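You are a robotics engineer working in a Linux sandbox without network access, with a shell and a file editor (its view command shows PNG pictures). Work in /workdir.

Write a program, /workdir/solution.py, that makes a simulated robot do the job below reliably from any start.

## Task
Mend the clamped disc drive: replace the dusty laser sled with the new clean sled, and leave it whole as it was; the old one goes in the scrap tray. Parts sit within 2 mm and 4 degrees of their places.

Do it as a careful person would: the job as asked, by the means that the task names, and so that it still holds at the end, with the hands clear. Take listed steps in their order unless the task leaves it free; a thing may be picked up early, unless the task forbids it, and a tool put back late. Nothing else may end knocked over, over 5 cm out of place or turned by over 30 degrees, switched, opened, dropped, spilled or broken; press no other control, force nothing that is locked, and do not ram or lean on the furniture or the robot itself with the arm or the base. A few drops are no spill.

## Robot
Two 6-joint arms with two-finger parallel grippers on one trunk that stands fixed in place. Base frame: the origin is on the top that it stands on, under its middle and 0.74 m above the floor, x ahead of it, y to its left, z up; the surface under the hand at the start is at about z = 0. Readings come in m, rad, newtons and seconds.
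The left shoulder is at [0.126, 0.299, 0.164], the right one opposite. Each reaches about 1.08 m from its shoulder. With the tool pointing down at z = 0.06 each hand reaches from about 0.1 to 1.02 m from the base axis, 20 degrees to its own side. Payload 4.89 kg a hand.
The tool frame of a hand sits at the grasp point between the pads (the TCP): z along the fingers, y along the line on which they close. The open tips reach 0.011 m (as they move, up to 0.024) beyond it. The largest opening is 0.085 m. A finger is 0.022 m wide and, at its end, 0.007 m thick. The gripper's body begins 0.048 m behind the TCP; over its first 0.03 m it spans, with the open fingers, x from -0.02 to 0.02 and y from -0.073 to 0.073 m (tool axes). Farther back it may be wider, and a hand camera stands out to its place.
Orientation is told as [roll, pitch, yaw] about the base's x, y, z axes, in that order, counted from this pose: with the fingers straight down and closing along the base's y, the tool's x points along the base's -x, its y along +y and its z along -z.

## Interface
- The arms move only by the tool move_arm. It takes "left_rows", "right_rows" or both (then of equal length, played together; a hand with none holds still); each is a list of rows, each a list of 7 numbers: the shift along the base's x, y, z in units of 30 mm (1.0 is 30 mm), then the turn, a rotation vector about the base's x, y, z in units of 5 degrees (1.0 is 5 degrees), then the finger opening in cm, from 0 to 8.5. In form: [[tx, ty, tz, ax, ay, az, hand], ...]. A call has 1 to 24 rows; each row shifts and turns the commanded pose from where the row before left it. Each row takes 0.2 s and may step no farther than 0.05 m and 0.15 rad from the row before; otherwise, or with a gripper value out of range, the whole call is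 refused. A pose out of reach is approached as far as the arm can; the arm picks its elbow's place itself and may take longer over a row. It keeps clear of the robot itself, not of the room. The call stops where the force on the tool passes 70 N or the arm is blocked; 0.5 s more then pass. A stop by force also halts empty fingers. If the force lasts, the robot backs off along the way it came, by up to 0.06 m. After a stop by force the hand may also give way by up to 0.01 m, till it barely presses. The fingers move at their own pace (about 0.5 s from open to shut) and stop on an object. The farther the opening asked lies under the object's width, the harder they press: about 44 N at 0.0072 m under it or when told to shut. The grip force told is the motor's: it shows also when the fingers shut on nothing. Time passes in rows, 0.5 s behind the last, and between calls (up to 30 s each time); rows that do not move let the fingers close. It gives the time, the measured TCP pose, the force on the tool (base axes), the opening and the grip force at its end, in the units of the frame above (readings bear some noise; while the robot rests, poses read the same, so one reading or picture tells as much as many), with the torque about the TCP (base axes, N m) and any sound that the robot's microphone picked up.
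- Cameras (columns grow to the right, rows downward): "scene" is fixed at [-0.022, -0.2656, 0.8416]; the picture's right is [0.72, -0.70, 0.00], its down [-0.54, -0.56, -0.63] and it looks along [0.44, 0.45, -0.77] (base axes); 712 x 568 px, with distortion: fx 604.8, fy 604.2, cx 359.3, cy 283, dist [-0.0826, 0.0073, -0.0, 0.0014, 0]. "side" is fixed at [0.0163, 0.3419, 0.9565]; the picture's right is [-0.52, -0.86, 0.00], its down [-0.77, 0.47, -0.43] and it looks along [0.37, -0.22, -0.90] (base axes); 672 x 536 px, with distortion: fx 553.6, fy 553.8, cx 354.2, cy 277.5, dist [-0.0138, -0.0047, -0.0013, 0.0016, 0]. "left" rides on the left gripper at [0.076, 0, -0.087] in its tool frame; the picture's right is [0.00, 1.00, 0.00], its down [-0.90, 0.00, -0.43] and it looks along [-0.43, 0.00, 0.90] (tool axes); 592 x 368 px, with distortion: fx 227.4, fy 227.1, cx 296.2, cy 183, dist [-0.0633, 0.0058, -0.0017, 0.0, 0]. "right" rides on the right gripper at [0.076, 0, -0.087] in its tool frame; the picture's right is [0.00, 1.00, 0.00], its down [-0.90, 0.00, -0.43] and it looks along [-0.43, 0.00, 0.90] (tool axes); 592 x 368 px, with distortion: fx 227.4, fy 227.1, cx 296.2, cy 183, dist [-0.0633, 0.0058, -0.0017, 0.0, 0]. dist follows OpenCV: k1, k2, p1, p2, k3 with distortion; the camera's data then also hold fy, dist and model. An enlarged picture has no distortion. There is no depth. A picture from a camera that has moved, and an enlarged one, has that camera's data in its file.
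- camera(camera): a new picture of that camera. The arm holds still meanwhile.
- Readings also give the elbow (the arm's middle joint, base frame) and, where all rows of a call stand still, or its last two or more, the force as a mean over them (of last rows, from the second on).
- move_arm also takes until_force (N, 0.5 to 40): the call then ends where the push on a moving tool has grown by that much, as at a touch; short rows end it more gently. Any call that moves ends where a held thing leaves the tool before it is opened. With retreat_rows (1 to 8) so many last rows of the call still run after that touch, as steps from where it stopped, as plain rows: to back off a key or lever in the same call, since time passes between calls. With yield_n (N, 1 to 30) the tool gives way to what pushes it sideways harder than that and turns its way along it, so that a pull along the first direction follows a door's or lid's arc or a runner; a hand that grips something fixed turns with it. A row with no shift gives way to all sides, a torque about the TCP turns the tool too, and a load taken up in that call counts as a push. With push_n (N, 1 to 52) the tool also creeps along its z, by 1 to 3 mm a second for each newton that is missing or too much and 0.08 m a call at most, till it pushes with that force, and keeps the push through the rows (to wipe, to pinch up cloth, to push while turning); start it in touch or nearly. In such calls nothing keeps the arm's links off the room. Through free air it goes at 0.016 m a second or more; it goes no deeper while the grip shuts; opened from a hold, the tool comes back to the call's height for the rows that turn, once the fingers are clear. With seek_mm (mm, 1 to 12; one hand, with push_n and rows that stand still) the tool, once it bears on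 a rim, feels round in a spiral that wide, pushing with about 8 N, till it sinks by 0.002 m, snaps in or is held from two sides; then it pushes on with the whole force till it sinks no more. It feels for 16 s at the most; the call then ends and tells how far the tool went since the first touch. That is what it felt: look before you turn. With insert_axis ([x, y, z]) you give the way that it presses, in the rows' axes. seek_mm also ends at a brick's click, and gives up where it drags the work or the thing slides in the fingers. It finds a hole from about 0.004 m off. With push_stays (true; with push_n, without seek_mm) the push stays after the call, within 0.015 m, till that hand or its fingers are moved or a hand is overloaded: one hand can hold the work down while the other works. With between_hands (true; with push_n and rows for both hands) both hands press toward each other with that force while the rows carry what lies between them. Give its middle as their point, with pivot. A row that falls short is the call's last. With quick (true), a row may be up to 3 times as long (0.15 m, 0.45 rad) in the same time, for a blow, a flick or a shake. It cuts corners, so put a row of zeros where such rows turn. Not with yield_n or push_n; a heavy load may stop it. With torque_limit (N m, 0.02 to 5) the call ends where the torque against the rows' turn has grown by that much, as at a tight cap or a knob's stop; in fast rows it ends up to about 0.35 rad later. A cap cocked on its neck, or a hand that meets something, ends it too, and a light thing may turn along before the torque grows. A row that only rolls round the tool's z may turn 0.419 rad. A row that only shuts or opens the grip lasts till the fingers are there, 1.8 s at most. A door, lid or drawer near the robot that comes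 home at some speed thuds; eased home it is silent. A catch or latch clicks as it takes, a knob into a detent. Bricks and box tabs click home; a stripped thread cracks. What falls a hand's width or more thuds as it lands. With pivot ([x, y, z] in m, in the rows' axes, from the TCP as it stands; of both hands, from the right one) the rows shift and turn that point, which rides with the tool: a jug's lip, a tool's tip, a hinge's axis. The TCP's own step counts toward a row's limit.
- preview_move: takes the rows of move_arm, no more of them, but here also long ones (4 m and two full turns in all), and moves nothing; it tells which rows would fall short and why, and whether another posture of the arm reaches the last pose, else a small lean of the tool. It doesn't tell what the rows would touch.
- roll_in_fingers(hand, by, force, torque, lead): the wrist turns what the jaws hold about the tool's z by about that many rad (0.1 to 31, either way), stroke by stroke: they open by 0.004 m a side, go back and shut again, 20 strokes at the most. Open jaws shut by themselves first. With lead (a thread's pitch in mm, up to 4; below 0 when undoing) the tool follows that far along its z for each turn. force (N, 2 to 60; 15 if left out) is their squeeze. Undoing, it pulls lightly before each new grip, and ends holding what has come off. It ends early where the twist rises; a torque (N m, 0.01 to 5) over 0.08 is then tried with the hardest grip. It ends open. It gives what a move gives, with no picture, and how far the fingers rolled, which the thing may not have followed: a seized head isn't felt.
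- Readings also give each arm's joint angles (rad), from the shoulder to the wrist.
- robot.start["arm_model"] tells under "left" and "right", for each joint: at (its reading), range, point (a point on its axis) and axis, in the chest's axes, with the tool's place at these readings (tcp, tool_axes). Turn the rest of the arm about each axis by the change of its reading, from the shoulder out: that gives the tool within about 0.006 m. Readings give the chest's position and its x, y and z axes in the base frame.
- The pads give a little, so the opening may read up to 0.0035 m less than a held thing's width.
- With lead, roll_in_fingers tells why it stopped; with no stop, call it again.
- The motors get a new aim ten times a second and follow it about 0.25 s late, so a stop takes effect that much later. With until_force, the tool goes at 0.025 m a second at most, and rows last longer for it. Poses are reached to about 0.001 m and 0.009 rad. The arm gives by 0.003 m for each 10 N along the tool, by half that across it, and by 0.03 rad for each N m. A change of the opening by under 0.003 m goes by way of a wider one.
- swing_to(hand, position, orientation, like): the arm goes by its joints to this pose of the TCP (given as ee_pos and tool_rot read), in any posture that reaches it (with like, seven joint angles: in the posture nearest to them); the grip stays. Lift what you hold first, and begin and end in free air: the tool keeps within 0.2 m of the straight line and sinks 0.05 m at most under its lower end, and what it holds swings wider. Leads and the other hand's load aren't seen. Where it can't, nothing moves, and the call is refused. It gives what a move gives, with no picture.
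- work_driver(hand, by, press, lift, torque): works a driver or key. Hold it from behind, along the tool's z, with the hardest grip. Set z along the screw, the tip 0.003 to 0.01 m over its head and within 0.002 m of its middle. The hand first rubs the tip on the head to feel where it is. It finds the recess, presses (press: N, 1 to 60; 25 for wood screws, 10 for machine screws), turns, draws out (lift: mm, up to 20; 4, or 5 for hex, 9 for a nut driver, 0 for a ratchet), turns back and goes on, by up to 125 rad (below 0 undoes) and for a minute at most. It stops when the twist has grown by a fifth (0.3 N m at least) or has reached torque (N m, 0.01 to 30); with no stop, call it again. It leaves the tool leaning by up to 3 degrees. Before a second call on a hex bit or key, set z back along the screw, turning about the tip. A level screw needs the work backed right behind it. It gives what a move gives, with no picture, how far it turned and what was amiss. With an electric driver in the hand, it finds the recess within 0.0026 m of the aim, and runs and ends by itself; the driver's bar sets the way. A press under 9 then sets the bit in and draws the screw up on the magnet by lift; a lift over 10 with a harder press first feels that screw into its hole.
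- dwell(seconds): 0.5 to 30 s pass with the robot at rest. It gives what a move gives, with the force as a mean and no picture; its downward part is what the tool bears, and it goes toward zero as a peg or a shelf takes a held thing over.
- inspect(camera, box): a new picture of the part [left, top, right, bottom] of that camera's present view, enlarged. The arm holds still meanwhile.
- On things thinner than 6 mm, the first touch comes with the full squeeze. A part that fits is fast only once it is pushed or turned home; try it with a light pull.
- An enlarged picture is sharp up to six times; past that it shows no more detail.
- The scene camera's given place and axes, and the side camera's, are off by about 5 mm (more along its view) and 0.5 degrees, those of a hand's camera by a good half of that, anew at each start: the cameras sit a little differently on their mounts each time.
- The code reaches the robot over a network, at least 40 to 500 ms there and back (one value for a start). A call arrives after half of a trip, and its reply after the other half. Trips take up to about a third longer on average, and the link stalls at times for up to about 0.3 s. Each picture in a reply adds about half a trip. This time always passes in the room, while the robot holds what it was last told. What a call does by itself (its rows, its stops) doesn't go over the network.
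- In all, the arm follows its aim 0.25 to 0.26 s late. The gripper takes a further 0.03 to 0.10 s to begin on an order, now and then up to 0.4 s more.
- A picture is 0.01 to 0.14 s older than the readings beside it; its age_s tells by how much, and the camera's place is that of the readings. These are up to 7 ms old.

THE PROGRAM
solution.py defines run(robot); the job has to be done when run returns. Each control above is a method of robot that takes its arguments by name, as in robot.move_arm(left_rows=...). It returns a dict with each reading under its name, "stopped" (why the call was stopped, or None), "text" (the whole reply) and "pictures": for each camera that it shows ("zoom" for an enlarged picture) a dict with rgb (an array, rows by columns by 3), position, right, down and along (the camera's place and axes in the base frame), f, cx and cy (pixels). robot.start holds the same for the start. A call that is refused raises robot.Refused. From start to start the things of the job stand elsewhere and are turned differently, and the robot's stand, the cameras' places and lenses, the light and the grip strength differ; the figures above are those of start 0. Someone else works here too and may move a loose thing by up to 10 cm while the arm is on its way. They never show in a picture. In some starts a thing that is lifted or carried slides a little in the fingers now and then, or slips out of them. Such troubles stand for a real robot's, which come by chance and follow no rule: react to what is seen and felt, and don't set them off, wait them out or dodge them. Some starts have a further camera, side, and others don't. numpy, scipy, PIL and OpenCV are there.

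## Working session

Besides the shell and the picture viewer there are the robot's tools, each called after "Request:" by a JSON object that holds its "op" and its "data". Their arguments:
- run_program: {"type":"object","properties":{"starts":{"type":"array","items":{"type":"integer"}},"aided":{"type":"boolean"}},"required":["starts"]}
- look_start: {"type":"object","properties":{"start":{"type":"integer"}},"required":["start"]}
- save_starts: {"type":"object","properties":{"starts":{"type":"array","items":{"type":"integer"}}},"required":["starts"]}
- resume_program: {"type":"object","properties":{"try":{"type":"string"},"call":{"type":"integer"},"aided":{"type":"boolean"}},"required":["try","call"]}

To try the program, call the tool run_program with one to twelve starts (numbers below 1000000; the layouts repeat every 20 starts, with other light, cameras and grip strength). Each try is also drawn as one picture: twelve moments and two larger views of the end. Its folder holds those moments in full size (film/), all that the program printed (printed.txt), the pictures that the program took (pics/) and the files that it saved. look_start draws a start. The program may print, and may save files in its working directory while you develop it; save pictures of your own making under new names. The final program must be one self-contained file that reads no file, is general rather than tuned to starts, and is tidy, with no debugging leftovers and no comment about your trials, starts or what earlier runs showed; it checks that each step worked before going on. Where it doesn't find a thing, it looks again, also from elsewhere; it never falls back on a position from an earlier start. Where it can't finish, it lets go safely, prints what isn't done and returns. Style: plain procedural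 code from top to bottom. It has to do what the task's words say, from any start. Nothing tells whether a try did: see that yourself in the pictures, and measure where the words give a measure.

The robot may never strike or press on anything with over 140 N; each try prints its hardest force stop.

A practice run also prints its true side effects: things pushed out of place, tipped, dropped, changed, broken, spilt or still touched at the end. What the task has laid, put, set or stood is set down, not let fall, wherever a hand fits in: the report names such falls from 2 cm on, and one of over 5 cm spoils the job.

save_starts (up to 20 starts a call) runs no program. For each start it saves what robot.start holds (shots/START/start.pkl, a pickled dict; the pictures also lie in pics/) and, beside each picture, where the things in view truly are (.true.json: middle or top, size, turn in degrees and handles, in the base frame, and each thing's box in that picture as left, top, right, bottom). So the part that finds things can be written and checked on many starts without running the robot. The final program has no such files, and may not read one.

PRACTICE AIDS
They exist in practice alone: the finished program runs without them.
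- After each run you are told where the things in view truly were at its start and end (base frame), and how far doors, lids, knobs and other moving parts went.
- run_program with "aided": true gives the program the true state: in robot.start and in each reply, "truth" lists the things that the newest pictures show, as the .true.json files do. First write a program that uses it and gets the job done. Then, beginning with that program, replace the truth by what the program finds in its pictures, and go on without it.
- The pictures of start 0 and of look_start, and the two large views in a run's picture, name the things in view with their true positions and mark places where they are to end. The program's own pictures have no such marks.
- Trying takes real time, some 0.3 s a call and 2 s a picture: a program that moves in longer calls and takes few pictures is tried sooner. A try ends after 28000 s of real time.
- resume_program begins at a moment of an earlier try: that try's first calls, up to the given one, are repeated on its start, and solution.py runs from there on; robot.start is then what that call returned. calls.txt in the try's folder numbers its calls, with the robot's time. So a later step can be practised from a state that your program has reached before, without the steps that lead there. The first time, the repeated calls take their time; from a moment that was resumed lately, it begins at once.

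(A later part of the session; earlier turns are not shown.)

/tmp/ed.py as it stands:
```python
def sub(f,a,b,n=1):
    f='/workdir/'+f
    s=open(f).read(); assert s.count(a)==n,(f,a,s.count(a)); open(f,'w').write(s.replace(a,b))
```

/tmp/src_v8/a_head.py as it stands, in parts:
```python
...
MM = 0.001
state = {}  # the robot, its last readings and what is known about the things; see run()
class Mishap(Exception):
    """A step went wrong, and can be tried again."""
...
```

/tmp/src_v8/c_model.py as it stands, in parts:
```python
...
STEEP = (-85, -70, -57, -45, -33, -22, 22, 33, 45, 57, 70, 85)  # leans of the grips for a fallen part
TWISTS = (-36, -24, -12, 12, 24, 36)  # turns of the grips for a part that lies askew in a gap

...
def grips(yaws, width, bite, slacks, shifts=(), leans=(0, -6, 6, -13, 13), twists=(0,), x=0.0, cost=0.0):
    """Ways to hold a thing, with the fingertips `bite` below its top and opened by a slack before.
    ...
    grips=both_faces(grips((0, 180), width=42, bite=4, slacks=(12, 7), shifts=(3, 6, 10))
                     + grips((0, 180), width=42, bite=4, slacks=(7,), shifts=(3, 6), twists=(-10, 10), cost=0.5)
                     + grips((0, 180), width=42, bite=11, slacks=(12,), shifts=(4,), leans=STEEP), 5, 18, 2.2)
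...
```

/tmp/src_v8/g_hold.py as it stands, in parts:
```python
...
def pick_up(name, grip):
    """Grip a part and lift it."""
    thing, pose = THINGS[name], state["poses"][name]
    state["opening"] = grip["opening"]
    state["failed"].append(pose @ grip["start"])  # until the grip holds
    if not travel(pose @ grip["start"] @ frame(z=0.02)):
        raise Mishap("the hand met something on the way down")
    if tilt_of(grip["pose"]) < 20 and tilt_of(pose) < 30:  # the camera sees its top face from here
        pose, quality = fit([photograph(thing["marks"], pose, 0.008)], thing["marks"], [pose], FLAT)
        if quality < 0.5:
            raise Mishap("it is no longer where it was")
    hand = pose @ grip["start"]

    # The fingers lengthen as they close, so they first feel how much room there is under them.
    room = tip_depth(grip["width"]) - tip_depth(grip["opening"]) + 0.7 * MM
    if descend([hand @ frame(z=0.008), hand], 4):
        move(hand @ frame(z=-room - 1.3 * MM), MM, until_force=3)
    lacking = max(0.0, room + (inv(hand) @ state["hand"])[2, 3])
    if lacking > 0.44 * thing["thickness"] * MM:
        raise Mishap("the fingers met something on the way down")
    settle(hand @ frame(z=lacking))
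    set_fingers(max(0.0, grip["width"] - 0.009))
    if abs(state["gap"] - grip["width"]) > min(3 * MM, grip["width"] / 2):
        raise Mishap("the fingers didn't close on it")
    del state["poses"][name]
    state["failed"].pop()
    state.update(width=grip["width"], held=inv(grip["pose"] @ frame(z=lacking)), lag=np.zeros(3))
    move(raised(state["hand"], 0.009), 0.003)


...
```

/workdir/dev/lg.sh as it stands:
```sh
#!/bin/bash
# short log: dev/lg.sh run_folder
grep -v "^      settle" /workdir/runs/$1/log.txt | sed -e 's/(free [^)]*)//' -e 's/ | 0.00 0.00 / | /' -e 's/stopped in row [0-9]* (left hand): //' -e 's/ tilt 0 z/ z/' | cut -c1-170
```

```bash
cd /workdir && dev/lg.sh 031_start3 | sed -n '/DROPPED 1/,$p' | cut -c1-200 | head -90; cat dev/show.py
```

```text
DROPPED 1 311.48 332.89 5.03 | 14.21
  measure dusty sled p75 FAILED  q    TRUE [0.313, 0.325] yaw 233.0 tilt 165 z [-0.001, 0.017]
  sight dusty sled p76 None q 
  sight dusty sled p77 None q 
  sight dusty sled p78 None q 
  fallen dusty sled p83 312.05 323.64 4.76 | -169.58 -11.73 -129.06 T164   TRUE [0.313, 0.325] yaw 233.0 tilt 165 z [-0.001, 0.017] 
      q J0.86 J0.44 J0.38 J0.86 J0.48 J0.35 J0.41 J0.36 J0.27 J0.36 J0.41 J0.33 J0.31 J0.37 J0.34 J0.49 J0.86 J0.45 J0.48
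  measure scrap tray p85 319.86 393.58 23.85 | -0.08  q 1.00 1.00 1.00 J1.00 J1.00   TRUE [0.32, 0.394] yaw 0.0 z [0.0, 0.025]
PLAN dusty sled t 608.2 #377 pv 2 hand 319.43 323.04 32.13 | -3.50 -9.25 -73.88 ->  0.00 6.00 0.00 24/47 to 319.86 393.58 3.65 | 180.00 0.00 -90.00
    #397 [0.32, 0.3232, 0.0374] F [-2.5, -0.8, 16.6] gap 0.0204 [] 
    #398 [0.3201, 0.3234, 0.0375] F [-2.4, -0.4, 18.1] gap 0.0197 [] 
dusty sled: the fingers didn't close on it
  fallen dusty sled p90 318.33 326.75 14.08 | 106.09 -70.01 89.55 T95   TRUE [0.316, 0.327] yaw 196.0 tilt 95 z [-0.002, 0.035] 
      q J0.70 J0.80 J0.40 J0.46 J0.45 J0.47 J0.40 J0.43 J0.40 J0.37 J0.33 J0.32 J0.43 J0.41 J0.45 J0.30 J0.69 J0.48 J0.48
  measure scrap tray p92 320.88 399.27 24.09 | -0.37  q 1.00 1.00 1.00 J1.00 J1.00   TRUE [0.321, 0.4] yaw 0.0 z [0.0, 0.025]
PLAN dusty sled t 698.6 #422 pv 6 hand 320.21 334.76 34.59 | -19.49 10.15 13.04 ->  -0.00 5.00 -90.00 42/54 to 320.88 396.77 15.89 | 90.00 -90.00 0.00
    #428 [0.3203, 0.3362, 0.0392] F [0.7, 0.2, 1.0] gap 0.0544 [] TOUCH
dusty sled: the fingers met something on the way down
  fallen dusty sled p97 318.28 325.56 14.30 | 105.58 -68.69 90.73 T95   TRUE [0.316, 0.326] yaw 197.0 tilt 96 z [-0.002, 0.035] 
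      q J0.87 J0.76 J0.46 J0.44 J0.35 J0.34 J0.40 J0.41 J0.47 J0.30 J0.33 J0.53 J0.37 J0.33 J0.27 J0.34 J0.76 J0.51 J0.51
  measure scrap tray p99 320.45 397.93 23.96 | -0.08  q 1.00 1.00 1.00 J1.00 J1.00   TRUE [0.321, 0.399] yaw 0.0 z [0.0, 0.025]
PLAN dusty sled t 773.6 #456 pv 10 hand 324.80 334.91 32.98 | -22.57 24.23 7.72 ->  -0.00 20.00 -90.00 42/54 to 320.45 395.43 15.76 | 90.00 -90.00 0.00
    #461 [0.3277, 0.338, 0.0389] F [0.0, 0.6, 1.4] gap 0.0544 [] TOUCH
dusty sled: the fingers met something on the way down
  fallen dusty sled p104 318.27 325.70 14.43 | 106.03 -68.53 90.14 T95   TRUE [0.316, 0.326] yaw 197.0 tilt 96 z [-0.002, 0.035] 
      q J0.75 J0.49 J0.86 J0.42 J0.42 J0.47 J0.46 J0.30 J0.46 J0.33 J0.33 J0.30 J0.44 J0.38 J0.45 J0.47 J0.75 J0.51 J0.51
  measure scrap tray p106 320.37 397.93 23.85 | -0.07  q 1.00 1.00 1.00 J1.00 J1.00   TRUE [0.321, 0.399] yaw 0.0 z [0.0, 0.025]
PLAN dusty sled t 851.1 #509 pv 30 hand 324.88 333.63 29.34 | -22.73 24.41 7.48 ->  -0.00 20.00 -90.00 42/54 to 320.37 395.43 15.65 | 90.00 -90.00 0.00
    #512 [0.3294, 0.3372, 0.0391] F [0.9, -0.2, 0.2] gap 0.0547 [] TOUCH
dusty sled: the fingers met something on the way down
  fallen dusty sled p111 318.31 325.76 14.28 | 106.59 -68.71 89.52 T95   TRUE [0.316, 0.326] yaw 197.0 tilt 96 z [-0.002, 0.035] 
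      q J0.73 J0.51 J0.83 J0.41 J0.46 J0.29 J0.48 J0.23 J0.51 J0.44 J0.41 J0.38 J0.35 J0.50 J0.30 J0.39 J0.73 J0.50 J0.52
  measure scrap tray p113 320.43 397.82 24.01 | 179.92  q 1.00 1.00 1.00 J1.00 J1.00   TRUE [0.321, 0.399] yaw 0.0 z [0.0, 0.025]
PLAN dusty sled t 934.1 #562 pv 32 hand 325.01 336.53 36.64 | -22.50 24.59 7.47 ->  -0.00 20.00 -90.00 42/54 to 320.43 395.32 15.81 | 90.00 -90.00 0.00
    #574 [0.3269, 0.3391, 0.0392] F [0.6, -0.4, 0.4] gap 0.0544 [] TOUCH
dusty sled: the fingers met something on the way down
  fallen dusty sled p118 318.22 325.63 14.52 | 106.05 -68.80 90.10 T95   TRUE [0.316, 0.326] yaw 197.0 tilt 96 z [-0.002, 0.035] 
      q J0.76 J0.88 J0.49 J0.36 J0.38 J0.49 J0.47 J0.29 J0.51 J0.36 J0.42 J0.34 J0.30 J0.36 J0.38 J0.23 J0.76 J0.51 J0.51
  measure scrap tray p120 320.35 397.89 23.94 | 179.93  q 1.00 1.00 1.00 J1.00 J1.00   TRUE [0.321, 0.399] yaw 0.0 z [0.0, 0.025]
PLAN dusty sled t 1025.9 #624 pv 32 hand 320.02 332.63 31.13 | -20.69 10.42 13.34 ->  -0.00 5.00 -90.00 42/54 to 320.35 395.39 15.74 | 90.00 -90.00 0.00
    #627 [0.3206, 0.3379, 0.0382] F [-0.3, 0.8, 0.0] gap 0.0543 [] TOUCH
dusty sled: the fingers met something on the way down
  fallen dusty sled p125 318.27 325.65 14.44 | 105.75 -68.65 90.49 T95   TRUE [0.316, 0.326] yaw 197.0 tilt 96 z [-0.002, 0.035] 
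      q J0.76 J0.88 J0.49 J0.50 J0.37 J0.49 J0.31 J0.24 J0.52 J0.41 J0.30 J0.44 J0.25 J0.42 J0.42 J0.31 J0.76 J0.50 J0.52
  measure scrap tray p127 320.45 397.98 23.84 | -0.08  q 1.00 1.00 1.00 J1.00 J1.00   TRUE [0.321, 0.399] yaw 0.0 z [0.0, 0.025]
PLAN dusty sled t 1106.3 #676 pv 31 hand 320.00 335.61 38.49 | -20.86 10.35 13.42 ->  -0.00 5.00 -90.00 42/54 to 320.45 395.48 15.64 | 90.00 -90.00 0.00
    #683 [0.3203, 0.3356, 0.0386] F [0.1, 0.9, 0.3] gap 0.0545 [] TOUCH
dusty sled: the fingers met something on the way down
  fallen dusty sled p132 318.57 324.11 15.05 | 104.75 -66.75 91.02 T95   TRUE [0.316, 0.324] yaw 197.0 tilt 96 z [-0.003, 0.036] 
      q J0.73 J0.46 J0.44 J0.83 J0.48 J0.30 J0.31 J0.30 J0.31 J0.46 J0.45 J0.36 J0.36 J0.51 J0.37 J0.34 J0.73 J0.52 J0.52
  measure scrap tray p134 320.38 396.67 23.63 | -179.53  q 1.00 1.00 1.00 J1.00 J1.00   TRUE [0.321, 0.397] yaw 1.0 z [0.0, 0.025]
PLAN dusty sled t 1194.6 #738 pv 37 hand 325.06 334.04 33.44 | -24.72 24.12 6.35 ->  -0.00 20.00 -90.00 42/54 to 320.38 394.17 15.43 | 90.00 -90.00 0.00
    #745 [0.3264, 0.3366, 0.0379] F [0.2, 0.9, 0.6] gap 0.0545 [] TOUCH
dusty sled: the fingers met something on the way down
  fallen dusty sled p139 318.37 324.32 14.71 | 105.81 -66.89 89.79 T96   TRUE [0.316, 0.324] yaw 197.0 tilt 96 z [-0.003, 0.036] 
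      q J0.72 J0.84 J0.40 J0.50 J0.29 J0.22 J0.46 J0.30 J0.36 J0.46 J0.44 J0.32 J0.20 J0.38 J0.47 J0.36 J0.72 J0.49 J0.48
  measure scrap tray p141 320.35 396.49 23.87 | -179.54  q 1.00 1.00 1.00 J1.00 J1.00   TRUE [0.321, 0.397] yaw 1.0 z [0.0, 0.025]
PLAN dusty sled t 1284.2 #800 pv 37 hand 325.04 332.60 29.40 | -24.53 24.52 6.17 ->  -0.00 20.00 -90.00 42/54 to 320.35 393.99 15.67 | 90.00 -90.00 0.00
    #803 [0.3283, 0.3382, 0.0382] F [0.5, 1.2, 1.3] gap 0.0542 [] TOUCH
dusty sled: the fingers met something on the way down
  fallen dusty sled p146 318.64 324.20 14.58 | 105.41 -66.69 90.35 T96   TRUE [0.316, 0.324] yaw 197.0 tilt 96 z [-0.003, 0.036] 
      q J0.70 J0.45 J0.48 J0.35 J0.80 J0.43 J0.50 J0.46 J0.38 J0.29 J0.46 J0.43 J0.44 J0.29 J0.25 J0.45 J0.70 J0.52 J0.51
  measure scrap tray p148 320.54 396.52 23.80 | -179.54  q 1.00 1.00 1.00 J1.00 J1.00   TRUE [0.321, 0.397] yaw 1.0 z [0.0, 0.025]
PLAN dusty sled t 1368.4 #858 pv 37 hand 325.22 335.72 36.60 | -24.76 24.39 6.28 ->  -0.00 20.00 -90.00 42/54 to 320.54 394.02 15.60 | 90.00 -90.00 0.00
    #863 [0.3254, 0.3362, 0.038] F [-0.4, 1.0, 0.2] gap 0.0544 [] TOUCH
dusty sled: the fingers met something on the way down
  fallen dusty sled p153 318.33 324.07 14.84 | 105.89 -66.26 89.87 T96   TRUE [0.316, 0.324] yaw 197.0 tilt 96 z [-0.003, 0.036] 
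      q J0.72 J0.48 J0.85 J0.42 J0.32 J0.41 J0.47 J0.40 J0.43 J0.25 J0.35 J0.40 J0.44 J0.31 J0.30 J0.39 J0.73 J0.49 J0.49
  measure scrap tray p155 320.50 396.29 23.86 | -179.49  q 1.00 1.00 1.00 J1.00 J1.00   TRUE [0.321, 0.397] yaw 1.0 z [0.0, 0.025]
PLAN dusty sled t 1459.0 #918 pv 37 hand 324.98 334.14 33.09 | -25.21 24.63 6.05 ->  -0.00 20.00 -90.00 42/54 to 320.50 393.79 15.66 | 90.00 -90.00 0.00
    #923 [0.3267, 0.3355, 0.0377] F [1.1, 0.0, 0.5] gap 0.0544 [] TOUCH
dusty sled: the fingers met something on the way down
  fallen dusty sled p160 318.62 323.52 14.90 | 105.51 -65.84 90.21 T96   TRUE [0.316, 0.324] yaw 197.0 tilt 96 z [-0.003, 0.036] 
      q J0.70 J0.46 J0.39 J0.80 J0.41 J0.31 J0.41 J0.37 J0.43 J0.47 J0.32 J0.31 J0.41 J0.35 J0.49 J0.31 J0.70 J0.49 J0.48
  measure scrap tray p162 320.44 396.02 23.86 | 0.62  q 1.00 1.00 1.00 J1.00 J1.00   TRUE [0.321, 0.397] yaw 1.0 z [0.0, 0.025]
PLAN dusty sled t 1547.9 #978 pv 37 hand 320.40 332.99 34.78 | -23.68 10.87 12.40 ->  -0.00 5.00 -90.00 42/54 to 320.44 393.52 15.66 | 90.00 -90.00 0.00
    #984 [0.3217, 0.3328, 0.0368] F [-0.3, 0.0, 0.1] gap 0.0547 [] TOUCH
dusty sled: the fingers met something on the way down
  fallen dusty sled p167 318.63 320.48 16.49 | 104.44 -60.93 90.92 T96   TRUE [0.316, 0.321] yaw 197.0 tilt 97 z [-0.003, 0.039] 
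      q J0.77 J0.31 J0.48 J0.36 J0.36 J0.72 J0.36 J0.41 J0.39 J0.36 J0.31 J0.43 J0.45 J0.37 J0.34 J0.30 J0.72 J0.51 J0.50
  measure scrap tray p169 319.85 392.78 23.48 | -178.57  q 1.00 1.00 1.00 J1.00 J1.00   TRUE [0.321, 0.394] yaw 2.0 z [0.0, 0.025]
PLAN dusty sled t 1635.6 #1038 pv 36 hand 330.45 332.91 32.14 | -41.47 44.72 -14.55 ->  -0.00 45.00 -90.00 42/54 to 319.85 390.28 15.28 | 90.00 -90.00 0.00
    #1041 [0.3375, 0.3386, 0.0376] F [0.0, -0.1, 1.4] gap 0.0546 [] TOUCH
dusty sled: the fingers met something on the way down
  fallen dusty sled p174 318.53 320.31 16.15 | 105.37 -60.71 90.24 T97   TRUE [0.316, 0.321] yaw 197.0 tilt 97 z [-0.003, 0.039] 
      q J0.83 J0.48 J0.40 J0.44 J0.49 J0.73 J0.44 J0.41 J0.37 J0.44 J0.44 J0.33 J0.52 J0.42 J0.45 J0.26 J0.73 J0.53 J0.52
  measure scrap tray p176 319.91 392.79 23.71 | -178.57  q 1.00 1.00 1.00 J1.00 J1.00   TRUE [0.32, 0.394] yaw 2.0 z [0.0, 0.025]
PLAN dusty sled t 1723.0 #1096 pv 37 hand 325.13 332.09 33.37 | -31.32 24.84 3.39 ->  -0.00 20.00 -90.00 42/54 to 319.91 390.29 15.51 | 90.00 -90.00 0.00
    #1101 [0.3285, 0.336, 0.0393] F [-0.2, 0.2, 1.4] gap 0.0547 [] TOUCH
dusty sled: the fingers met something on the way down
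import sys
exec(open('/workdir/dev/vis.py').read())
run='/workdir/runs/'+sys.argv[1]
ims=[overlay(loadp(run,int(n)),None,None) for n in sys.argv[2:]]
tile(ims,2)
```

```bash
cd /workdir && dev/lg.sh 031_start8 | sed -n '/measure dusty sled/,/DROPPED 1/p' | cut -c1-220 | head -30; echo; dev/lg.sh 031_start3 | tail -42 | cut -c1-200
```

```text
  measure dusty sled p48 269.43 372.46 30.79 | 0.00  q 1.00 1.00 J1.00 J1.00   TRUE [0.269, 0.372] yaw 0.0 z [0.025, 0.031]
PLAN dusty sled t 208.1 #201 pv 16 hand 271.74 372.46 49.92 | 0.00 6.00 0.00 ->  -0.00 6.00 -40.49 42/54 to 287.98 254.15 60.00 | -40.49
  picked p49 gap 0.0421 lacking 0.0 q 0.99
DROPPED 0 287.54 255.15 29.51 | -40.19
  measure dusty sled p51 272.09 236.73 9.16 | -20.94  q 1.00 1.00 J1.00 J1.00   TRUE [0.272, 0.236] yaw -21.0 z [0.004, 0.01]
  measure scrap tray p53 303.20 197.98 24.16 | -22.72  q 1.00 1.00 1.00 J0.96 J0.99   TRUE [0.303, 0.198] yaw 157.0 z [0.0, 0.025]
SCRAPPED 0 7 s
  measure dusty sled p55 271.96 236.66 9.14 | -20.92  q 1.00 1.00 J1.00 J1.00   TRUE [0.272, 0.236] yaw -21.0 z [0.004, 0.01]
PLAN dusty sled t 260.1 #246 pv 2 hand 271.96 236.66 27.24 | -20.92 ->  0.00 0.00 28.68 42/54 to 304.17 243.62 60.00 | 0.00 0.00 28.68
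  picked p56 gap 0.0448 lacking 0.0 q 0.87
DROPPED 1 304.10 244.21 8.16 | 28.59
  measure dusty sled p57 FAILED  q    TRUE [0.335, 0.212] yaw 124.0 tilt 174 z [0.006, 0.015]
  sight dusty sled p59 None q 1.00
  sight dusty sled p61 None q 1.00
  sight dusty sled p62 None q 
  fallen dusty sled p67 335.05 212.44 7.28 | 179.57 -5.98 123.73 T174   TRUE [0.335, 0.212] yaw 124.0 tilt 174 z [0.006, 0.015] 
      q J0.97 J0.97 J0.97 J0.97 J0.97 J0.30 J0.97 J0.34 J0.49 J0.33 J0.31 J0.37 J0.50 J0.37 J0.35 J0.27 J0.97 J0.43 J0.43
  measure scrap tray p68 FAILED  q    TRUE [0.358, 0.239] yaw 209.0 tilt 6 z [0.0, 0.035]
  sight scrap tray p70 354.57 236.47 32.46 | -6.81 2.27 -151.08 q 1.00 1.00
  measure scrap tray p72 358.24 238.61 28.85 | 3.83 -0.22 28.51  q 1.00 1.00 1.00 J1.00   TRUE [0.358, 0.239] yaw 209.0 tilt 6 z [0.0, 0.035]
SCRAPPED 1 72 s
  fallen dusty sled p77 335.19 212.32 7.17 | -179.52 5.95 -56.04 T174   TRUE [0.335, 0.212] yaw 124.0 tilt 174 z [0.006, 0.015] 
      q J0.97 J0.97 J0.97 J0.97 J0.36 J0.38 J0.36 J0.29 J0.37 J0.32 J0.30 J0.25 J0.97 J0.41 J0.97 J0.30 J0.97 J0.46 J0.45
PLAN dusty sled t 384.0 #310 pv 2 hand 338.95 211.72 32.12 | 5.95 -0.48 33.91 ->  0.00 0.00 -64.73 24/30 to 296.84 273.94 55.00 | 180.00 -0.00 -154.73
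    #328 [0.3391, 0.2118, 0.031] F [0.4, 0.0, 0.1] gap 0.0298 [] TOUCH
  picked p77 gap 0.024 lacking 0.0 q 
DROPPED 2 297.14 274.57 5.38 | -154.97
  measure dusty sled p78 FAILED  q    TRUE [0.291, 0.281] yaw 25.0 tilt 171 z [0.028, 0.041]
  sight dusty sled p80 None q 1.00
  sight dusty sled p82 None q 1.00

      q J0.35 J0.36 J0.43 J0.39 J0.35 J0.34 J0.29 J0.30 J0.34 J0.31 J0.30 J0.36 J0.45 J0.31 J0.43 J0.81 J0.82 J0.43 J0.42
  measure scrap tray p257 316.60 379.86 23.98 | 11.33  q 1.00 1.00 1.00 J1.00 J1.00   TRUE [0.317, 0.381] yaw 12.0 z [0.0, 0.025]
PLAN dusty sled t 2701.3 #1604 pv 2 hand 310.32 309.21 32.50 | 0.80 -0.46 39.56 ->  0.00 0.00 0.00 24/35 to 316.60 379.86 3.78 | 180.00 0.00 -90.00
    #1606 [0.3105, 0.308, 0.059] F [0.0, -0.1, 2.0] gap 0.035 [] TOUCH
dusty sled: the hand met something on the way down
  fallen dusty sled p262 FAILED   TRUE [0.311, 0.31] yaw 129.0 tilt 180 z [0.008, 0.014] 
      q J0.32 J0.39 J0.39 J0.36 J0.44 J0.48 J0.29 J0.40 J0.31 J0.42 J0.49 J0.32 J0.49 J0.39 J0.31 J0.42 J0.47 J0.47 J0.44
  measure dusty sled p263 FAILED  q    TRUE [0.311, 0.31] yaw 129.0 tilt 180 z [0.008, 0.014]
  sight dusty sled p264 None q 
  sight dusty sled p265 None q 
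  sight dusty sled p266 None q 
  fallen dusty sled p271 FAILED   TRUE [0.311, 0.31] yaw 129.0 tilt 180 z [0.008, 0.014] 
      q J0.35 J0.38 J0.36 J0.35 J0.38 J0.39 J0.31 J0.50 J0.33 J0.30 J0.36 J0.30 J0.37 J0.31 J0.31 J0.31 J0.49 J0.47 J0.45
  sight dusty sled p275 None q 1.00 0.49 0.47 0.53 0.47 0.49 0.39
  sight dusty sled p276 None q 
  sight dusty sled p280 None q 0.99 0.48 0.41 0.46 0.36 0.39
  sight dusty sled p284 None q 1.00 0.48 0.54 0.49 0.56 0.43 0.51
  sight dusty sled p288 None q 1.00 0.53 0.53 0.41 0.46 0.41 0.50
  sight dusty sled p289 None q 
  sight dusty sled p290 None q 
  sight dusty sled p294 None q 1.00 0.49 0.52 0.49 0.46 0.51 0.44
  sight dusty sled p297 413.98 -132.30 17.40 | 3.99 -16.01 178.23 q 0.99 0.70 0.46
  measure dusty sled p298 FAILED  q 0.38 0.34 0.51   TRUE [0.311, 0.31] yaw 129.0 tilt 180 z [0.008, 0.014]
  sight dusty sled p302 None q 0.98 0.45 0.39 0.43 0.45
  sight dusty sled p306 None q 1.00 0.54 0.58 0.47 0.57 0.52 0.57
  sight dusty sled p307 None q 
  sight dusty sled p308 None q 
  sight dusty sled p309 None q 
  sight dusty sled p313 None q 1.00 0.46 1.00 0.47 0.47 0.51
  fallen dusty sled p318 FAILED  
      q J0.44 J0.29 J0.40 J0.42 J0.32 J0.36 J0.36 J0.33 J0.38 J0.34 J0.31 J0.43 J0.35 J0.36 J0.35 J0.23 J0.44 J0.36 J0.35
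  fallen dusty sled p323 FAILED   TRUE [0.311, 0.31] yaw 129.0 tilt 180 z [0.008, 0.014] 
      q J0.67 J0.64 J0.52 J0.50 J0.37 J0.63 J0.60 J0.38 J0.34 J0.30 J0.38 J0.50 J0.66 J0.38 J0.44 J0.46 J0.66 J0.37 J0.40
  fallen dusty sled p328 FAILED   TRUE [0.311, 0.31] yaw 129.0 tilt 180 z [0.008, 0.014] 
      q J0.37 J0.40 J0.42 J0.45 J0.34 J0.42 J0.45 J0.41 J0.37 J0.42 J0.36 J0.44 J0.43 J0.38 J0.35 J0.40 J0.40 J0.43 J0.42
  fallen dusty sled p333 FAILED   TRUE [0.311, 0.31] yaw 129.0 tilt 180 z [0.008, 0.014] 
      q J0.47 J0.47 J0.56 J0.42 J0.47 J0.50 J0.47 J0.42 J0.47 J0.35 J0.40 J0.45 J0.51 J0.39 J0.49 J0.34 J0.45 J0.44 J0.44
  fallen dusty sled p338 FAILED   TRUE [0.311, 0.31] yaw 129.0 tilt 180 z [0.008, 0.014] 
      q J0.43 J0.36 J0.39 J0.31 J0.38 J0.36 J0.39 J0.33 J0.37 J0.41 J0.37 J0.35 J0.26 J0.40 J0.39 J0.36 J0.34 J0.38 J0.38
  fallen dusty sled p343 FAILED   TRUE [0.311, 0.31] yaw 129.0 tilt 180 z [0.008, 0.014] 
      q J0.48 J0.43 J0.46 J0.47 J0.41 J0.42 J0.41 J0.53 J0.38 J0.38 J0.50 J0.56 J0.47 J0.41 J0.39 J0.51 J0.37 J0.39 J0.35
Stopped: the dusty sled is nowhere to be seen. Not done: take off the lid; take out the deck plate; scrap the dusty sled; fit the clean sled; put back the deck plate; shu
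```

View /workdir/runs/031_start8/film.png

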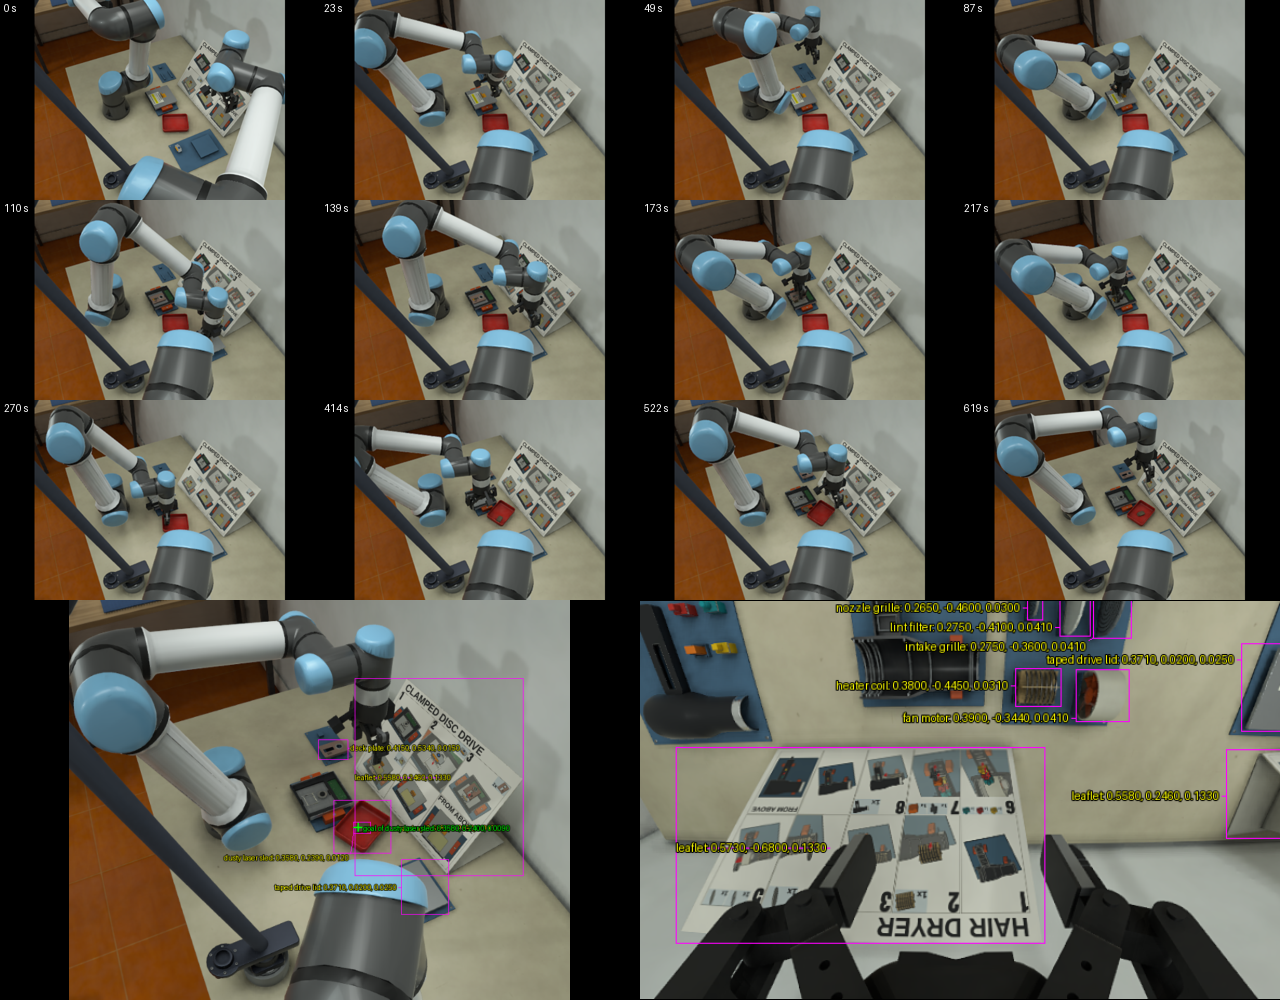

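```bash
cd /workdir && cat runs/02[3-9]*/log.txt runs/031*/log.txt | grep -o "picked p[0-9]* gap [0-9.]*" | awk '{print $4}' | sort -n | uniq -c | awk '{printf "%s:%s ", $2,$1}'; echo; grep -c "" runs/031_start16/log.txt; dev/lg.sh 031_start16 | grep -E "PLAN dusty|TEST|DROPPED|SCRAPPED" | cut -c1-200;  dev/lg.sh 031_start12 | sed -n '/DROPPED 2/,$p' | cut -c1-200; dev/lg.sh 031_start3 | sed -n '/DROPPED 2/,$p' | head -24| cut -c1-200
```

```text
0.0024:3 0.0025:3 0.0026:17 0.0027:25 0.0028:39 0.0029:42 0.003:19 0.0031:7 0.0032:2 0.0236:1 0.0237:1 0.0238:2 0.0239:11 0.024:9 0.0241:4 0.0242:5 0.0245:2 0.0415:1 0.0417:9 0.0418:24 0.0419:49 0.042:45 0.0421:36 0.0422:28 0.0423:6 0.0424:3 0.0425:1 0.0444:1 0.0445:1 0.0448:1 0.0517:12 0.0518:20 0.0519:33 0.052:48 0.0521:33 0.0522:18 0.0523:7 0.0524:5 0.0526:1 0.0527:1 0.0755:1 0.0757:1 0.0758:4 0.0759:2 0.076:5 0.0761:3 0.0763:1 
75
PLAN dusty sled t 203.9 #171 pv 2 hand 319.61 321.92 48.72 | -0.09 ->  0.00 0.00 42.57 42/54 to 318.74 421.36 60.00 | 0.00 0.00 42.57
DROPPED 0 318.60 420.80 5.79 | 42.51
PLAN dusty sled t 251.5 #240 pv 31 hand 313.15 428.68 25.66 | 0.00 13.00 84.05 ->  0.00 13.00 0.00 42/49 to 320.46 494.74 9.61 | 0.00
PLAN dusty sled t 288.7 #366 pv 101 hand 312.87 429.08 24.79 | 0.00 6.00 94.03 ->  0.00 6.00 0.00 42/53 to 320.40 494.56 9.70 | 0.00
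SCRAPPED 0 117 s
PLAN dusty sled t 364.9 #417 pv 2 hand 320.36 495.13 28.03 | -0.52 ->  0.00 0.00 17.61 42/54 to 302.09 449.52 60.00 | 0.00 0.00 17.61
DROPPED 1 302.08 449.36 29.52 | 17.59
SCRAPPED 1 69 s
PLAN dusty sled t 478.5 #1331 pv 862 hand 300.78 511.88 20.96 | 0.31 45.99 22.98 ->  0.00 45.00 -41.65 42/54 to 350.25 442.42 55.00 | 180.00 -0.00 138.35
TEST mishap the hand met something on the way down
DROPPED 2 286.07 505.78 3.82 | 179.78 -0.99 -157.24
SCRAPPED 2 47 s
DROPPED 2 352.81 324.47 4.84 | 19.02
  measure dusty sled p93 351.56 324.10 27.39 | -4.05 0.66 20.73  q 1.00 0.37 0.65 0.99 J1.00   TRUE [0.352, 0.324] yaw 21.0 tilt 4 z [0.022, 0.031]
  measure scrap tray p95 319.17 395.69 23.71 | 0.06  q 1.00 1.00 1.00 J1.00 J1.00   TRUE [0.32, 0.396] yaw 0.0 z [0.0, 0.025]
PLAN dusty sled t 629.8 #463 pv 2 hand 350.38 327.91 48.23 | -0.67 -10.05 -69.15 ->  0.00 -6.00 -90.00 24/35 to 319.17 395.69 8.51 | 0.00
    #477 [0.3501, 0.3275, 0.0485] F [0.1, -0.4, 0.6] gap 0.0353 [] TOUCH
  picked p96 gap 0.0239 lacking -1.8 q 1.00
  in hand p97 change -0.18 0.94 1.14 | -0.18 4.58 -0.61 q 1.00 1.00 0.20 0.25   TRUE [0.32, 0.397] yaw 0.0 tilt 5 z [0.051, 0.06]
  in hand p98 change 0.00 0.01 0.02 | 0.06 0.11 -0.02 q 1.00 1.00 0.29 0.41   TRUE [0.32, 0.395] yaw 0.0 tilt 1 z [0.015, 0.022]
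dusty sled: the hand can't get there
  measure dusty sled p100 318.65 394.95 8.50 | 0.48  q 1.00 1.00 J1.00 J1.00   TRUE [0.319, 0.395] yaw 0.0 z [0.004, 0.01]
  measure scrap tray p102 319.43 395.58 23.72 | -179.95  q 1.00 1.00 1.00 J1.00 J1.00   TRUE [0.32, 0.396] yaw 0.0 z [0.0, 0.025]
SCRAPPED 2 54 s
The drive is mended, and the dusty sled lies in the scrap tray.
DROPPED 2 339.87 320.45 5.03 | 61.53
  measure dusty sled p224 FAILED  q 0.45   TRUE [0.311, 0.312] yaw 133.0 tilt 160 z [0.001, 0.023]
  sight dusty sled p225 None q 
  sight dusty sled p226 None q 
  sight dusty sled p227 None q 
  fallen dusty sled p232 310.64 310.91 8.32 | 166.74 -14.88 -44.16 T160   TRUE [0.311, 0.312] yaw 133.0 tilt 160 z [0.001, 0.023] 
      q J0.87 J0.37 J0.37 J0.31 J0.37 J0.87 J0.48 J0.44 J0.32 J0.41 J0.36 J0.38 J0.28 J0.34 J0.38 J0.30 J0.86 J0.42 J0.44
  measure scrap tray p234 316.48 381.87 23.79 | 10.49  q 1.00 1.00 1.00 J1.00 J1.00   TRUE [0.317, 0.383] yaw 11.0 z [0.0, 0.025]
PLAN dusty sled t 2466.1 #1538 pv 63 hand 318.80 327.29 29.24 | -15.27 12.80 42.38 ->  0.00 0.00 0.00 24/35 to 316.48 381.87 3.59 | 180.00 0.00 -90.00
    #1541 [0.3201, 0.3319, 0.0425] F [-0.2, 0.4, 1.0] gap 0.0352 [] TOUCH
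dusty sled: the fingers met something on the way down
  fallen dusty sled p239 310.34 309.65 7.40 | -179.82 -0.72 129.62 T179   TRUE [0.311, 0.31] yaw 129.0 tilt 180 z [0.008, 0.014] 
      q J0.36 J0.31 J0.34 J0.36 J0.37 J0.35 J0.34 J0.30 J0.32 J0.40 J0.33 J0.46 J0.26 J0.83 J0.42 J0.36 J0.82 J0.37 J0.44
  measure scrap tray p241 316.44 379.96 24.03 | -168.69  q 1.00 1.00 1.00 J1.00 J1.00   TRUE [0.317, 0.381] yaw 12.0 z [0.0, 0.025]
PLAN dusty sled t 2565.4 #1565 pv 6 hand 310.58 309.47 30.50 | -0.18 0.72 -50.38 ->  0.00 0.00 -90.00 42/54 to 316.44 379.96 3.83 | 180.00 0.00 90.00
    #1567 [0.3108, 0.3081, 0.0566] F [0.5, -0.5, 1.4] gap 0.0543 [] TOUCH
dusty sled: the hand met something on the way down
  fallen dusty sled p246 FAILED   TRUE [0.311, 0.31] yaw 129.0 tilt 180 z [0.008, 0.014] 
      q J0.37 J0.36 J0.38 J0.31 J0.36 J0.39 J0.52 J0.44 J0.26 J0.31 J0.41 J0.29 J0.36 J0.44 J0.31 J0.35 J0.42 J0.43 J0.42
  measure dusty sled p247 FAILED  q    TRUE [0.311, 0.31] yaw 129.0 tilt 180 z [0.008, 0.014]
  sight dusty sled p248 None q 
  sight dusty sled p249 None q 
  sight dusty sled p250 None q 
  fallen dusty sled p255 310.25 309.61 7.44 | -179.54 0.80 -50.44 T179   TRUE [0.311, 0.31] yaw 129.0 tilt 180 z [0.008, 0.014] 
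```

```bash
cd /workdir && for f in $(grep -l "picked p[0-9]* gap 0.044[45]" runs/02[3-9]*/log.txt runs/031*/log.txt); do echo $f; grep -B4 -A8 "picked p[0-9]* gap 0.044[45]" $f | cut -c1-190; done
```

```text
runs/031_start1/log.txt
  measure dusty sled p66 360.30 327.48 4.46 | 0.00 0.00 -95.41 (free 4.47 | -0.07 -0.15 -95.41) q 1.00 0.99 J1.00 J1.00   TRUE [0.36, 0.327] yaw 265.0 tilt 0 z [0.0, 0.006]
  measure scrap tray p68 320.55 394.80 23.45 | 0.00 0.00 -180.00 (free 23.54 | 0.23 -0.41 179.98) q 1.00 1.00 1.00 J1.00 J1.00   TRUE [0.321, 0.395] yaw 0.0 tilt 0 z [0.0, 0.025]
PLAN dusty sled t 340.4 #281 pv 4 hand 360.58 330.46 22.56 | 0.00 0.00 -85.41 ->  0.00 0.00 -90.00 42/53 to 320.55 394.80 8.25 | 0.00 0.00 -90.00
    #289 [0.3605, 0.3301, 0.0205] F [-0.6, -0.1, 0.6] gap 0.0529 [] stopped in row 5 (left hand): TOUCH
  picked p69 gap 0.0444 lacking -0.4 q 0.80
  in hand p70 change -0.79 0.18 1.16 | 1.31 -0.80 -9.41 q 1.00 1.00 0.27 0.20   TRUE [0.321, 0.395] yaw 261.0 tilt 2 z [0.049, 0.056]
  in hand p71 change -0.03 0.01 0.02 | 0.03 0.25 0.09 q 1.00 1.00 0.30 0.29   TRUE [0.321, 0.395] yaw -90.0 tilt 1 z [0.014, 0.021]
    #310 [0.3202, 0.3965, 0.0268] F [0.5, 0.0, 0.2] gap 0.0439 [] stopped in row 3 (left hand): TOUCH
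  set down True miss 0.27 -0.20 1.17 | 0.03 -0.07 -0.02
  measure dusty sled p73 319.23 394.87 8.10 | 0.00 0.00 -90.21 (free 8.12 | -0.14 -0.30 -90.23) q 1.00 1.00 J0.92 J0.92   TRUE [0.319, 0.395] yaw 270.0 tilt 0 z [0.004, 0.01]
  measure scrap tray p75 320.70 394.74 23.62 | 0.00 0.00 -180.00 (free 23.76 | 0.28 -0.44 179.97) q 1.00 1.00 1.00 J1.00 J1.00   TRUE [0.321, 0.395] yaw 0.0 tilt 0 z [0.0, 0.025]
SCRAPPED 1 69 s
  measure dusty sled p77 319.31 394.98 7.62 | 0.00 0.00 -90.22 (free 7.60 | 0.49 -0.12 -90.18) q 1.00 1.00 J1.00 J1.00   TRUE [0.319, 0.395] yaw 270.0 tilt 0 z [0.004, 0.01]
runs/031_start16/log.txt
  measure dusty sled p52 313.34 429.76 5.66 | 0.00 0.00 84.03 (free 5.65 | -0.33 -0.03 84.03) q 1.00 0.99 1.00 J1.00 J1.00   TRUE [0.313, 0.43] yaw 84.0 tilt 0 z [0.0, 0.006]
  measure scrap tray p54 320.40 494.56 24.90 | 0.00 0.00 -0.10 (free 25.04 | -0.18 0.58 -0.12) q 1.00 1.00 1.00 J1.00 J1.00   TRUE [0.32, 0.495] yaw 0.0 tilt 0 z [0.0, 0.025]
PLAN dusty sled t 288.7 #366 pv 101 hand 312.87 429.08 24.79 | 0.00 6.00 94.03 ->  0.00 6.00 0.00 42/53 to 320.40 494.56 9.70 | 0.00 0.00 0.00
    #377 [0.3135, 0.4296, 0.0217] F [-0.3, 0.2, 0.6] gap 0.0528 [] stopped in row 5 (left hand): TOUCH
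  picked p55 gap 0.0445 lacking 0.0 q 1.00
  in hand p56 change 0.81 -0.18 0.19 | 1.84 0.45 7.42 q 1.00 1.00 0.14 0.25   TRUE [0.32, 0.494] yaw 7.0 tilt 2 z [0.048, 0.056]
  in hand p57 change 0.06 -0.04 -0.09 | -0.04 -0.13 -0.04 q 1.00 1.00 0.18 0.29   TRUE [0.32, 0.496] yaw 0.0 tilt 0 z [0.014, 0.021]
    #396 [0.319, 0.4959, 0.0285] F [0.2, -0.8, 0.0] gap 0.0442 [] stopped in row 4 (left hand): TOUCH
  set down True miss 0.27 0.42 -0.01 | 0.27 0.13 -0.27
  measure dusty sled p59 320.36 495.33 9.81 | 0.00 0.00 -0.48 (free 9.81 | -0.01 0.08 -0.49) q 1.00 1.00 J1.00 J0.99   TRUE [0.32, 0.495] yaw 0.0 tilt 0 z [0.004, 0.01]
  measure scrap tray p61 320.44 494.70 24.52 | 0.00 0.00 179.91 (free 24.68 | 0.11 -0.43 179.90) q 1.00 1.00 1.00 J1.00 J1.00   TRUE [0.32, 0.495] yaw 0.0 tilt 0 z [0.0, 0.025]
SCRAPPED 0 117 s
  measure dusty sled p63 320.36 495.13 9.93 | 0.00 0.00 -0.52 (free 9.94 | 0.03 0.27 -0.52) q 1.00 1.00 J1.00 J1.00   TRUE [0.32, 0.495] yaw 0.0 tilt 0 z [0.004, 0.01]
```

```bash
cd /workdir && grep -h -A4 -E "PLAN.* 24/(3[6-9]|4[0-9])" runs/031*/log.txt | cut -c1-170 | grep -v "^      q"; dev/lg.sh 031_start5 | sed -n '/DROPPED 2/,$p' | cut -c1-170 | grep -v "^      q"
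```

```text
PLAN dusty sled t 608.2 #377 pv 2 hand 319.43 323.04 32.13 | -3.50 -9.25 -73.88 ->  0.00 6.00 0.00 24/47 to 319.86 393.58 3.65 | 180.00 0.00 -90.00
    #397 [0.32, 0.3232, 0.0374] F [-2.5, -0.8, 16.6] gap 0.0204 [] 
    #398 [0.3201, 0.3234, 0.0375] F [-2.4, -0.4, 18.1] gap 0.0197 [] 
dusty sled: the fingers didn't close on it
  fallen dusty sled p90 318.33 326.75 14.08 | 106.09 -70.01 89.55 T95   TRUE [0.316, 0.327] yaw 196.0 tilt 95 z [-0.002, 0.035] 
DROPPED 2 325.75 438.24 5.45 | 0.50
  measure dusty sled p63 FAILED  q    TRUE [0.329, 0.426] yaw 180.0 tilt 156 z [0.0, 0.023]
  sight dusty sled p64 None q 
  sight dusty sled p65 None q 
  sight dusty sled p66 None q 
    #277 [0.2358, 0.4563, 0.1548] F [0.8, 0.7, 0.1] gap 0.0852 [] the arm was blocked (forearm on the robot's body); the commanded 
on the way to a look: the arm was stopped: the arm was blocked (forearm on the robot's body); the commanded pose is now the measured one
  fallen dusty sled p71 328.87 425.83 8.05 | 155.39 -0.44 0.12 T155   TRUE [0.329, 0.426] yaw 180.0 tilt 156 z [0.0, 0.023] 
  measure scrap tray p73 320.15 496.14 24.21 | 0.07  q 1.00 1.00 1.00 J1.00 J1.00   TRUE [0.32, 0.495] yaw 0.0 z [0.0, 0.025]
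PLAN dusty sled t 454.1 #286 pv 4 hand 328.66 434.43 32.80 | 0.47 -18.61 -90.03 ->  0.00 6.00 -0.00 24/35 to 320.15 496.14 4.01 | 180.00 0.00 90.00
  picked p73 gap 0.024 lacking 0.0 q 
  in hand p73 LOST q    TRUE [0.321, 0.496] yaw -90.0 tilt 179 z [0.064, 0.071]
  in hand p73 LOST q    TRUE [0.321, 0.496] yaw -90.0 tilt 179 z [0.013, 0.02]
    #326 [0.3229, 0.4956, 0.0303] F [0.1, 0.5, -0.3] gap 0.024 [] TOUCH
  set down True miss -0.43 0.10 -0.21 | 0.13 0.00 0.11
  fallen dusty sled p78 321.61 496.64 3.54 | -179.98 -0.47 89.60 T179   TRUE [0.322, 0.496] yaw 270.0 tilt 180 z [0.004, 0.01] 
  measure scrap tray p80 320.09 496.65 24.42 | -179.79  q 1.00 1.00 1.00 J1.00 J1.00   TRUE [0.32, 0.496] yaw 0.0 z [0.0, 0.025]
SCRAPPED 2 210 s
The drive is mended, and the dusty sled lies in the scrap tray.
```

```bash
cd /workdir && python3 - <<'E'
exec(open('/tmp/ed.py').read())
sub('src/c_model.py','TWISTS = (-36, -24, -12, 12, 24, 36)','TWISTS = (-24, -12, 12, 24)')
sub('src/c_model.py','grips((0, 180), width=42, bite=4, slacks=(7,), shifts=(3, 6), twists=(-10, 10), cost=0.5)','grips((-10, 10, 170, 190), width=44.4, bite=4, slacks=(7,), shifts=(3, 6), cost=0.8)')
sub('src/g_hold.py','''    if abs(state["gap"] - grip["width"]) > min(3 * MM, grip["width"] / 2):
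        raise Mishap("the fingers didn't close on it")''','''    if abs(state["gap"] - grip["width"]) > 1.5 * MM:
        raise Mishap("the fingers didn't close on it, or not on it alone")''')
E
sed -i "s/^DROP,MAXDROPS=.*/DROP,MAXDROPS={},0  # {'clean sled':0.55,'dusty sled':0.5,'deck plate':0.4,'lid':0.15},6/" dev/debug.py; dev/build.sh; cat dev/t22.py | head -40; python3 dev/t22.py 2>&1 | tail -40
```

```text
1221 solution.py
exec(open('/workdir/dev/vis.py').read())
import time
state.update(failed=[],shoulder=np.array([0.126,0.299,0.164]))
reachable=lambda h:True
P=dict(drive=frame(.355,.222,.035)); P['scrap tray']=frame(.319,.395,.024); P['bar mat']=frame(.464,.421,.002); P['block mat']=frame(.3825,-.1305,.002)
print(len(SLED['grips']),len(PLATE['grips']))
def show(name,pose,goal,extra={}):
    state['poses']=dict(P,**extra); state['poses'][name]=pose; t=time.time()
    g,pl=plan(name,[(0,goal)]); o=all_but(name)
    print('%-10s'%name,ps(pose),'| start',ps(g['start']),'w',round(g['width']*1e3),round(g['opening']*1e3),'cost %.2f %.2f %.2f'%(g['cost'],clash(pose@g['start'],g,o),clash(pl@g['pose'],g,o)),'goal' if pl is goal else 'rest','%.1fs'%(time.time()-t))
state['poses']=P; L={'lid':rest_of('lid')}
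for n in ('lid','deck plate'):
    show(n,P['drive']@SEATS[n],rest_of(n),L); show(n,rest_of(n),P['drive']@SEATS[n],L)
show('dusty sled',P['drive']@SEATS['dusty sled'],P['scrap tray']@IN_TRAY,L)
show('clean sled',rest_of('clean sled'),P['drive']@SEATS['dusty sled'],L)
T=P['scrap tray']@IN_TRAY
for yaw in range(0,180,15):
    show('dusty sled',frame(.3455,.3286,.0055,yaw),T,L)
show('dusty sled',frame(.3455,.3286,0,-81,0,180),frame(.319,.395,.004,90,0,180),L)
show('dusty sled',frame(.2836,.3215,0,-58,0,180),frame(.319,.395,.004,90,0,180),L)
show('deck plate',frame(.4028,.3049,.0229,-11.4,-0.1,-45.8),rest_of('deck plate'),L)
1568 798
lid        355.00 222.00 35.00 | 0.00 0.00 0.00 | start 3.50 0.00 27.36 | 0.00 0.00 -90.00 w 3 22 cost 0.00 0.00 0.00 goal 0.0s
lid        419.20 -130.50 16.90 | 0.00 0.00 0.00 | start 3.50 0.00 27.36 | 0.00 0.00 -90.00 w 3 22 cost 0.00 0.00 0.00 goal 0.0s
deck plate 334.50 222.00 31.90 | 0.00 0.00 0.00 | start 0.00 0.00 15.20 | 0.00 0.00 0.00 w 52 64 cost 0.00 0.00 0.00 goal 0.4s
deck plate 464.50 384.80 18.20 | 0.00 0.00 0.00 | start 0.00 0.00 15.20 | 0.00 0.00 0.00 w 52 64 cost 0.00 0.00 0.00 goal 0.4s
dusty sled 318.50 222.00 29.80 | 0.00 0.00 0.00 | start 0.00 0.00 18.10 | 0.00 0.00 0.00 w 42 54 cost 0.00 0.00 0.00 goal 1.1s
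clean sled 298.70 -90.50 17.30 | 0.00 0.00 0.00 | start 0.00 0.00 18.10 | 0.00 0.00 0.00 w 42 54 cost 0.00 0.00 0.00 goal 0.9s
dusty sled 345.50 328.60 5.50 | 0.00 0.00 0.00 | start 0.00 0.00 20.06 | 0.00 0.00 -90.00 w 24 35 cost 0.00 0.00 0.00 goal 0.7s
dusty sled 345.50 328.60 5.50 | 0.00 0.00 15.00 | start 0.00 0.00 20.06 | 0.00 0.00 -102.00 w 24 38 cost 0.86 0.33 0.00 goal 0.7s
dusty sled 345.50 328.60 5.50 | 0.00 0.00 30.00 | start 2.18 -1.10 21.92 | 0.00 -13.00 -114.00 w 24 43 cost 1.79 0.14 0.14 goal 0.5s
dusty sled 345.50 328.60 5.50 | 0.00 0.00 45.00 | start 0.00 0.00 18.10 | 0.00 0.00 0.00 w 42 54 cost 0.00 29.20 0.00 goal 0.5s
dusty sled 345.50 328.60 5.50 | 0.00 0.00 60.00 | start 0.00 0.00 20.06 | 0.00 0.00 -90.00 w 24 35 cost 0.00 29.20 0.00 goal 0.5s
dusty sled 345.50 328.60 5.50 | 0.00 0.00 75.00 | start 0.00 0.00 17.74 | 0.00 0.00 10.00 w 44 51 cost 0.80 1.10 0.00 goal 0.5s
dusty sled 345.50 328.60 5.50 | 0.00 0.00 90.00 | start 0.00 0.00 18.10 | 0.00 0.00 0.00 w 42 54 cost 0.00 0.00 0.00 goal 0.6s
dusty sled 345.50 328.60 5.50 | 0.00 0.00 105.00 | start -1.09 0.19 19.66 | 0.00 13.00 -10.00 w 44 51 cost 1.37 0.14 0.14 goal 0.5s
dusty sled 345.50 328.60 5.50 | 0.00 0.00 120.00 | start 0.00 0.00 20.06 | 0.00 0.00 -90.00 w 24 35 cost 0.00 29.20 0.00 goal 0.4s
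dusty sled 345.50 328.60 5.50 | 0.00 0.00 135.00 | start 0.00 0.00 20.06 | 0.00 0.00 -90.00 w 24 35 cost 0.00 29.20 0.00 goal 0.5s
dusty sled 345.50 328.60 5.50 | 0.00 0.00 150.00 | start 0.00 0.00 20.06 | 0.00 0.00 -66.00 w 24 43 cost 1.22 1.06 0.00 goal 0.5s
dusty sled 345.50 328.60 5.50 | 0.00 0.00 165.00 | start 0.00 0.00 20.06 | 0.00 0.00 -78.00 w 24 38 cost 0.86 0.33 0.00 goal 0.5s
dusty sled 345.50 328.60 0.00 | 180.00 0.00 -81.00 | start 0.00 0.00 -22.74 | -180.00 0.00 -170.00 w 44 51 cost 0.80 0.40 0.00 goal 0.4s
dusty sled 283.60 321.50 0.00 | 180.00 0.00 -58.00 | start 10.00 0.00 -23.10 | 180.00 0.00 0.00 w 42 49 cost 0.50 0.40 0.00 goal 0.4s
deck plate 402.80 304.90 22.90 | -45.80 -0.10 -11.40 | start -0.00 -11.13 10.74 | 0.00 -13.00 90.00 w 76 84 cost 1.63 0.88 0.14 goal 0.2s
```

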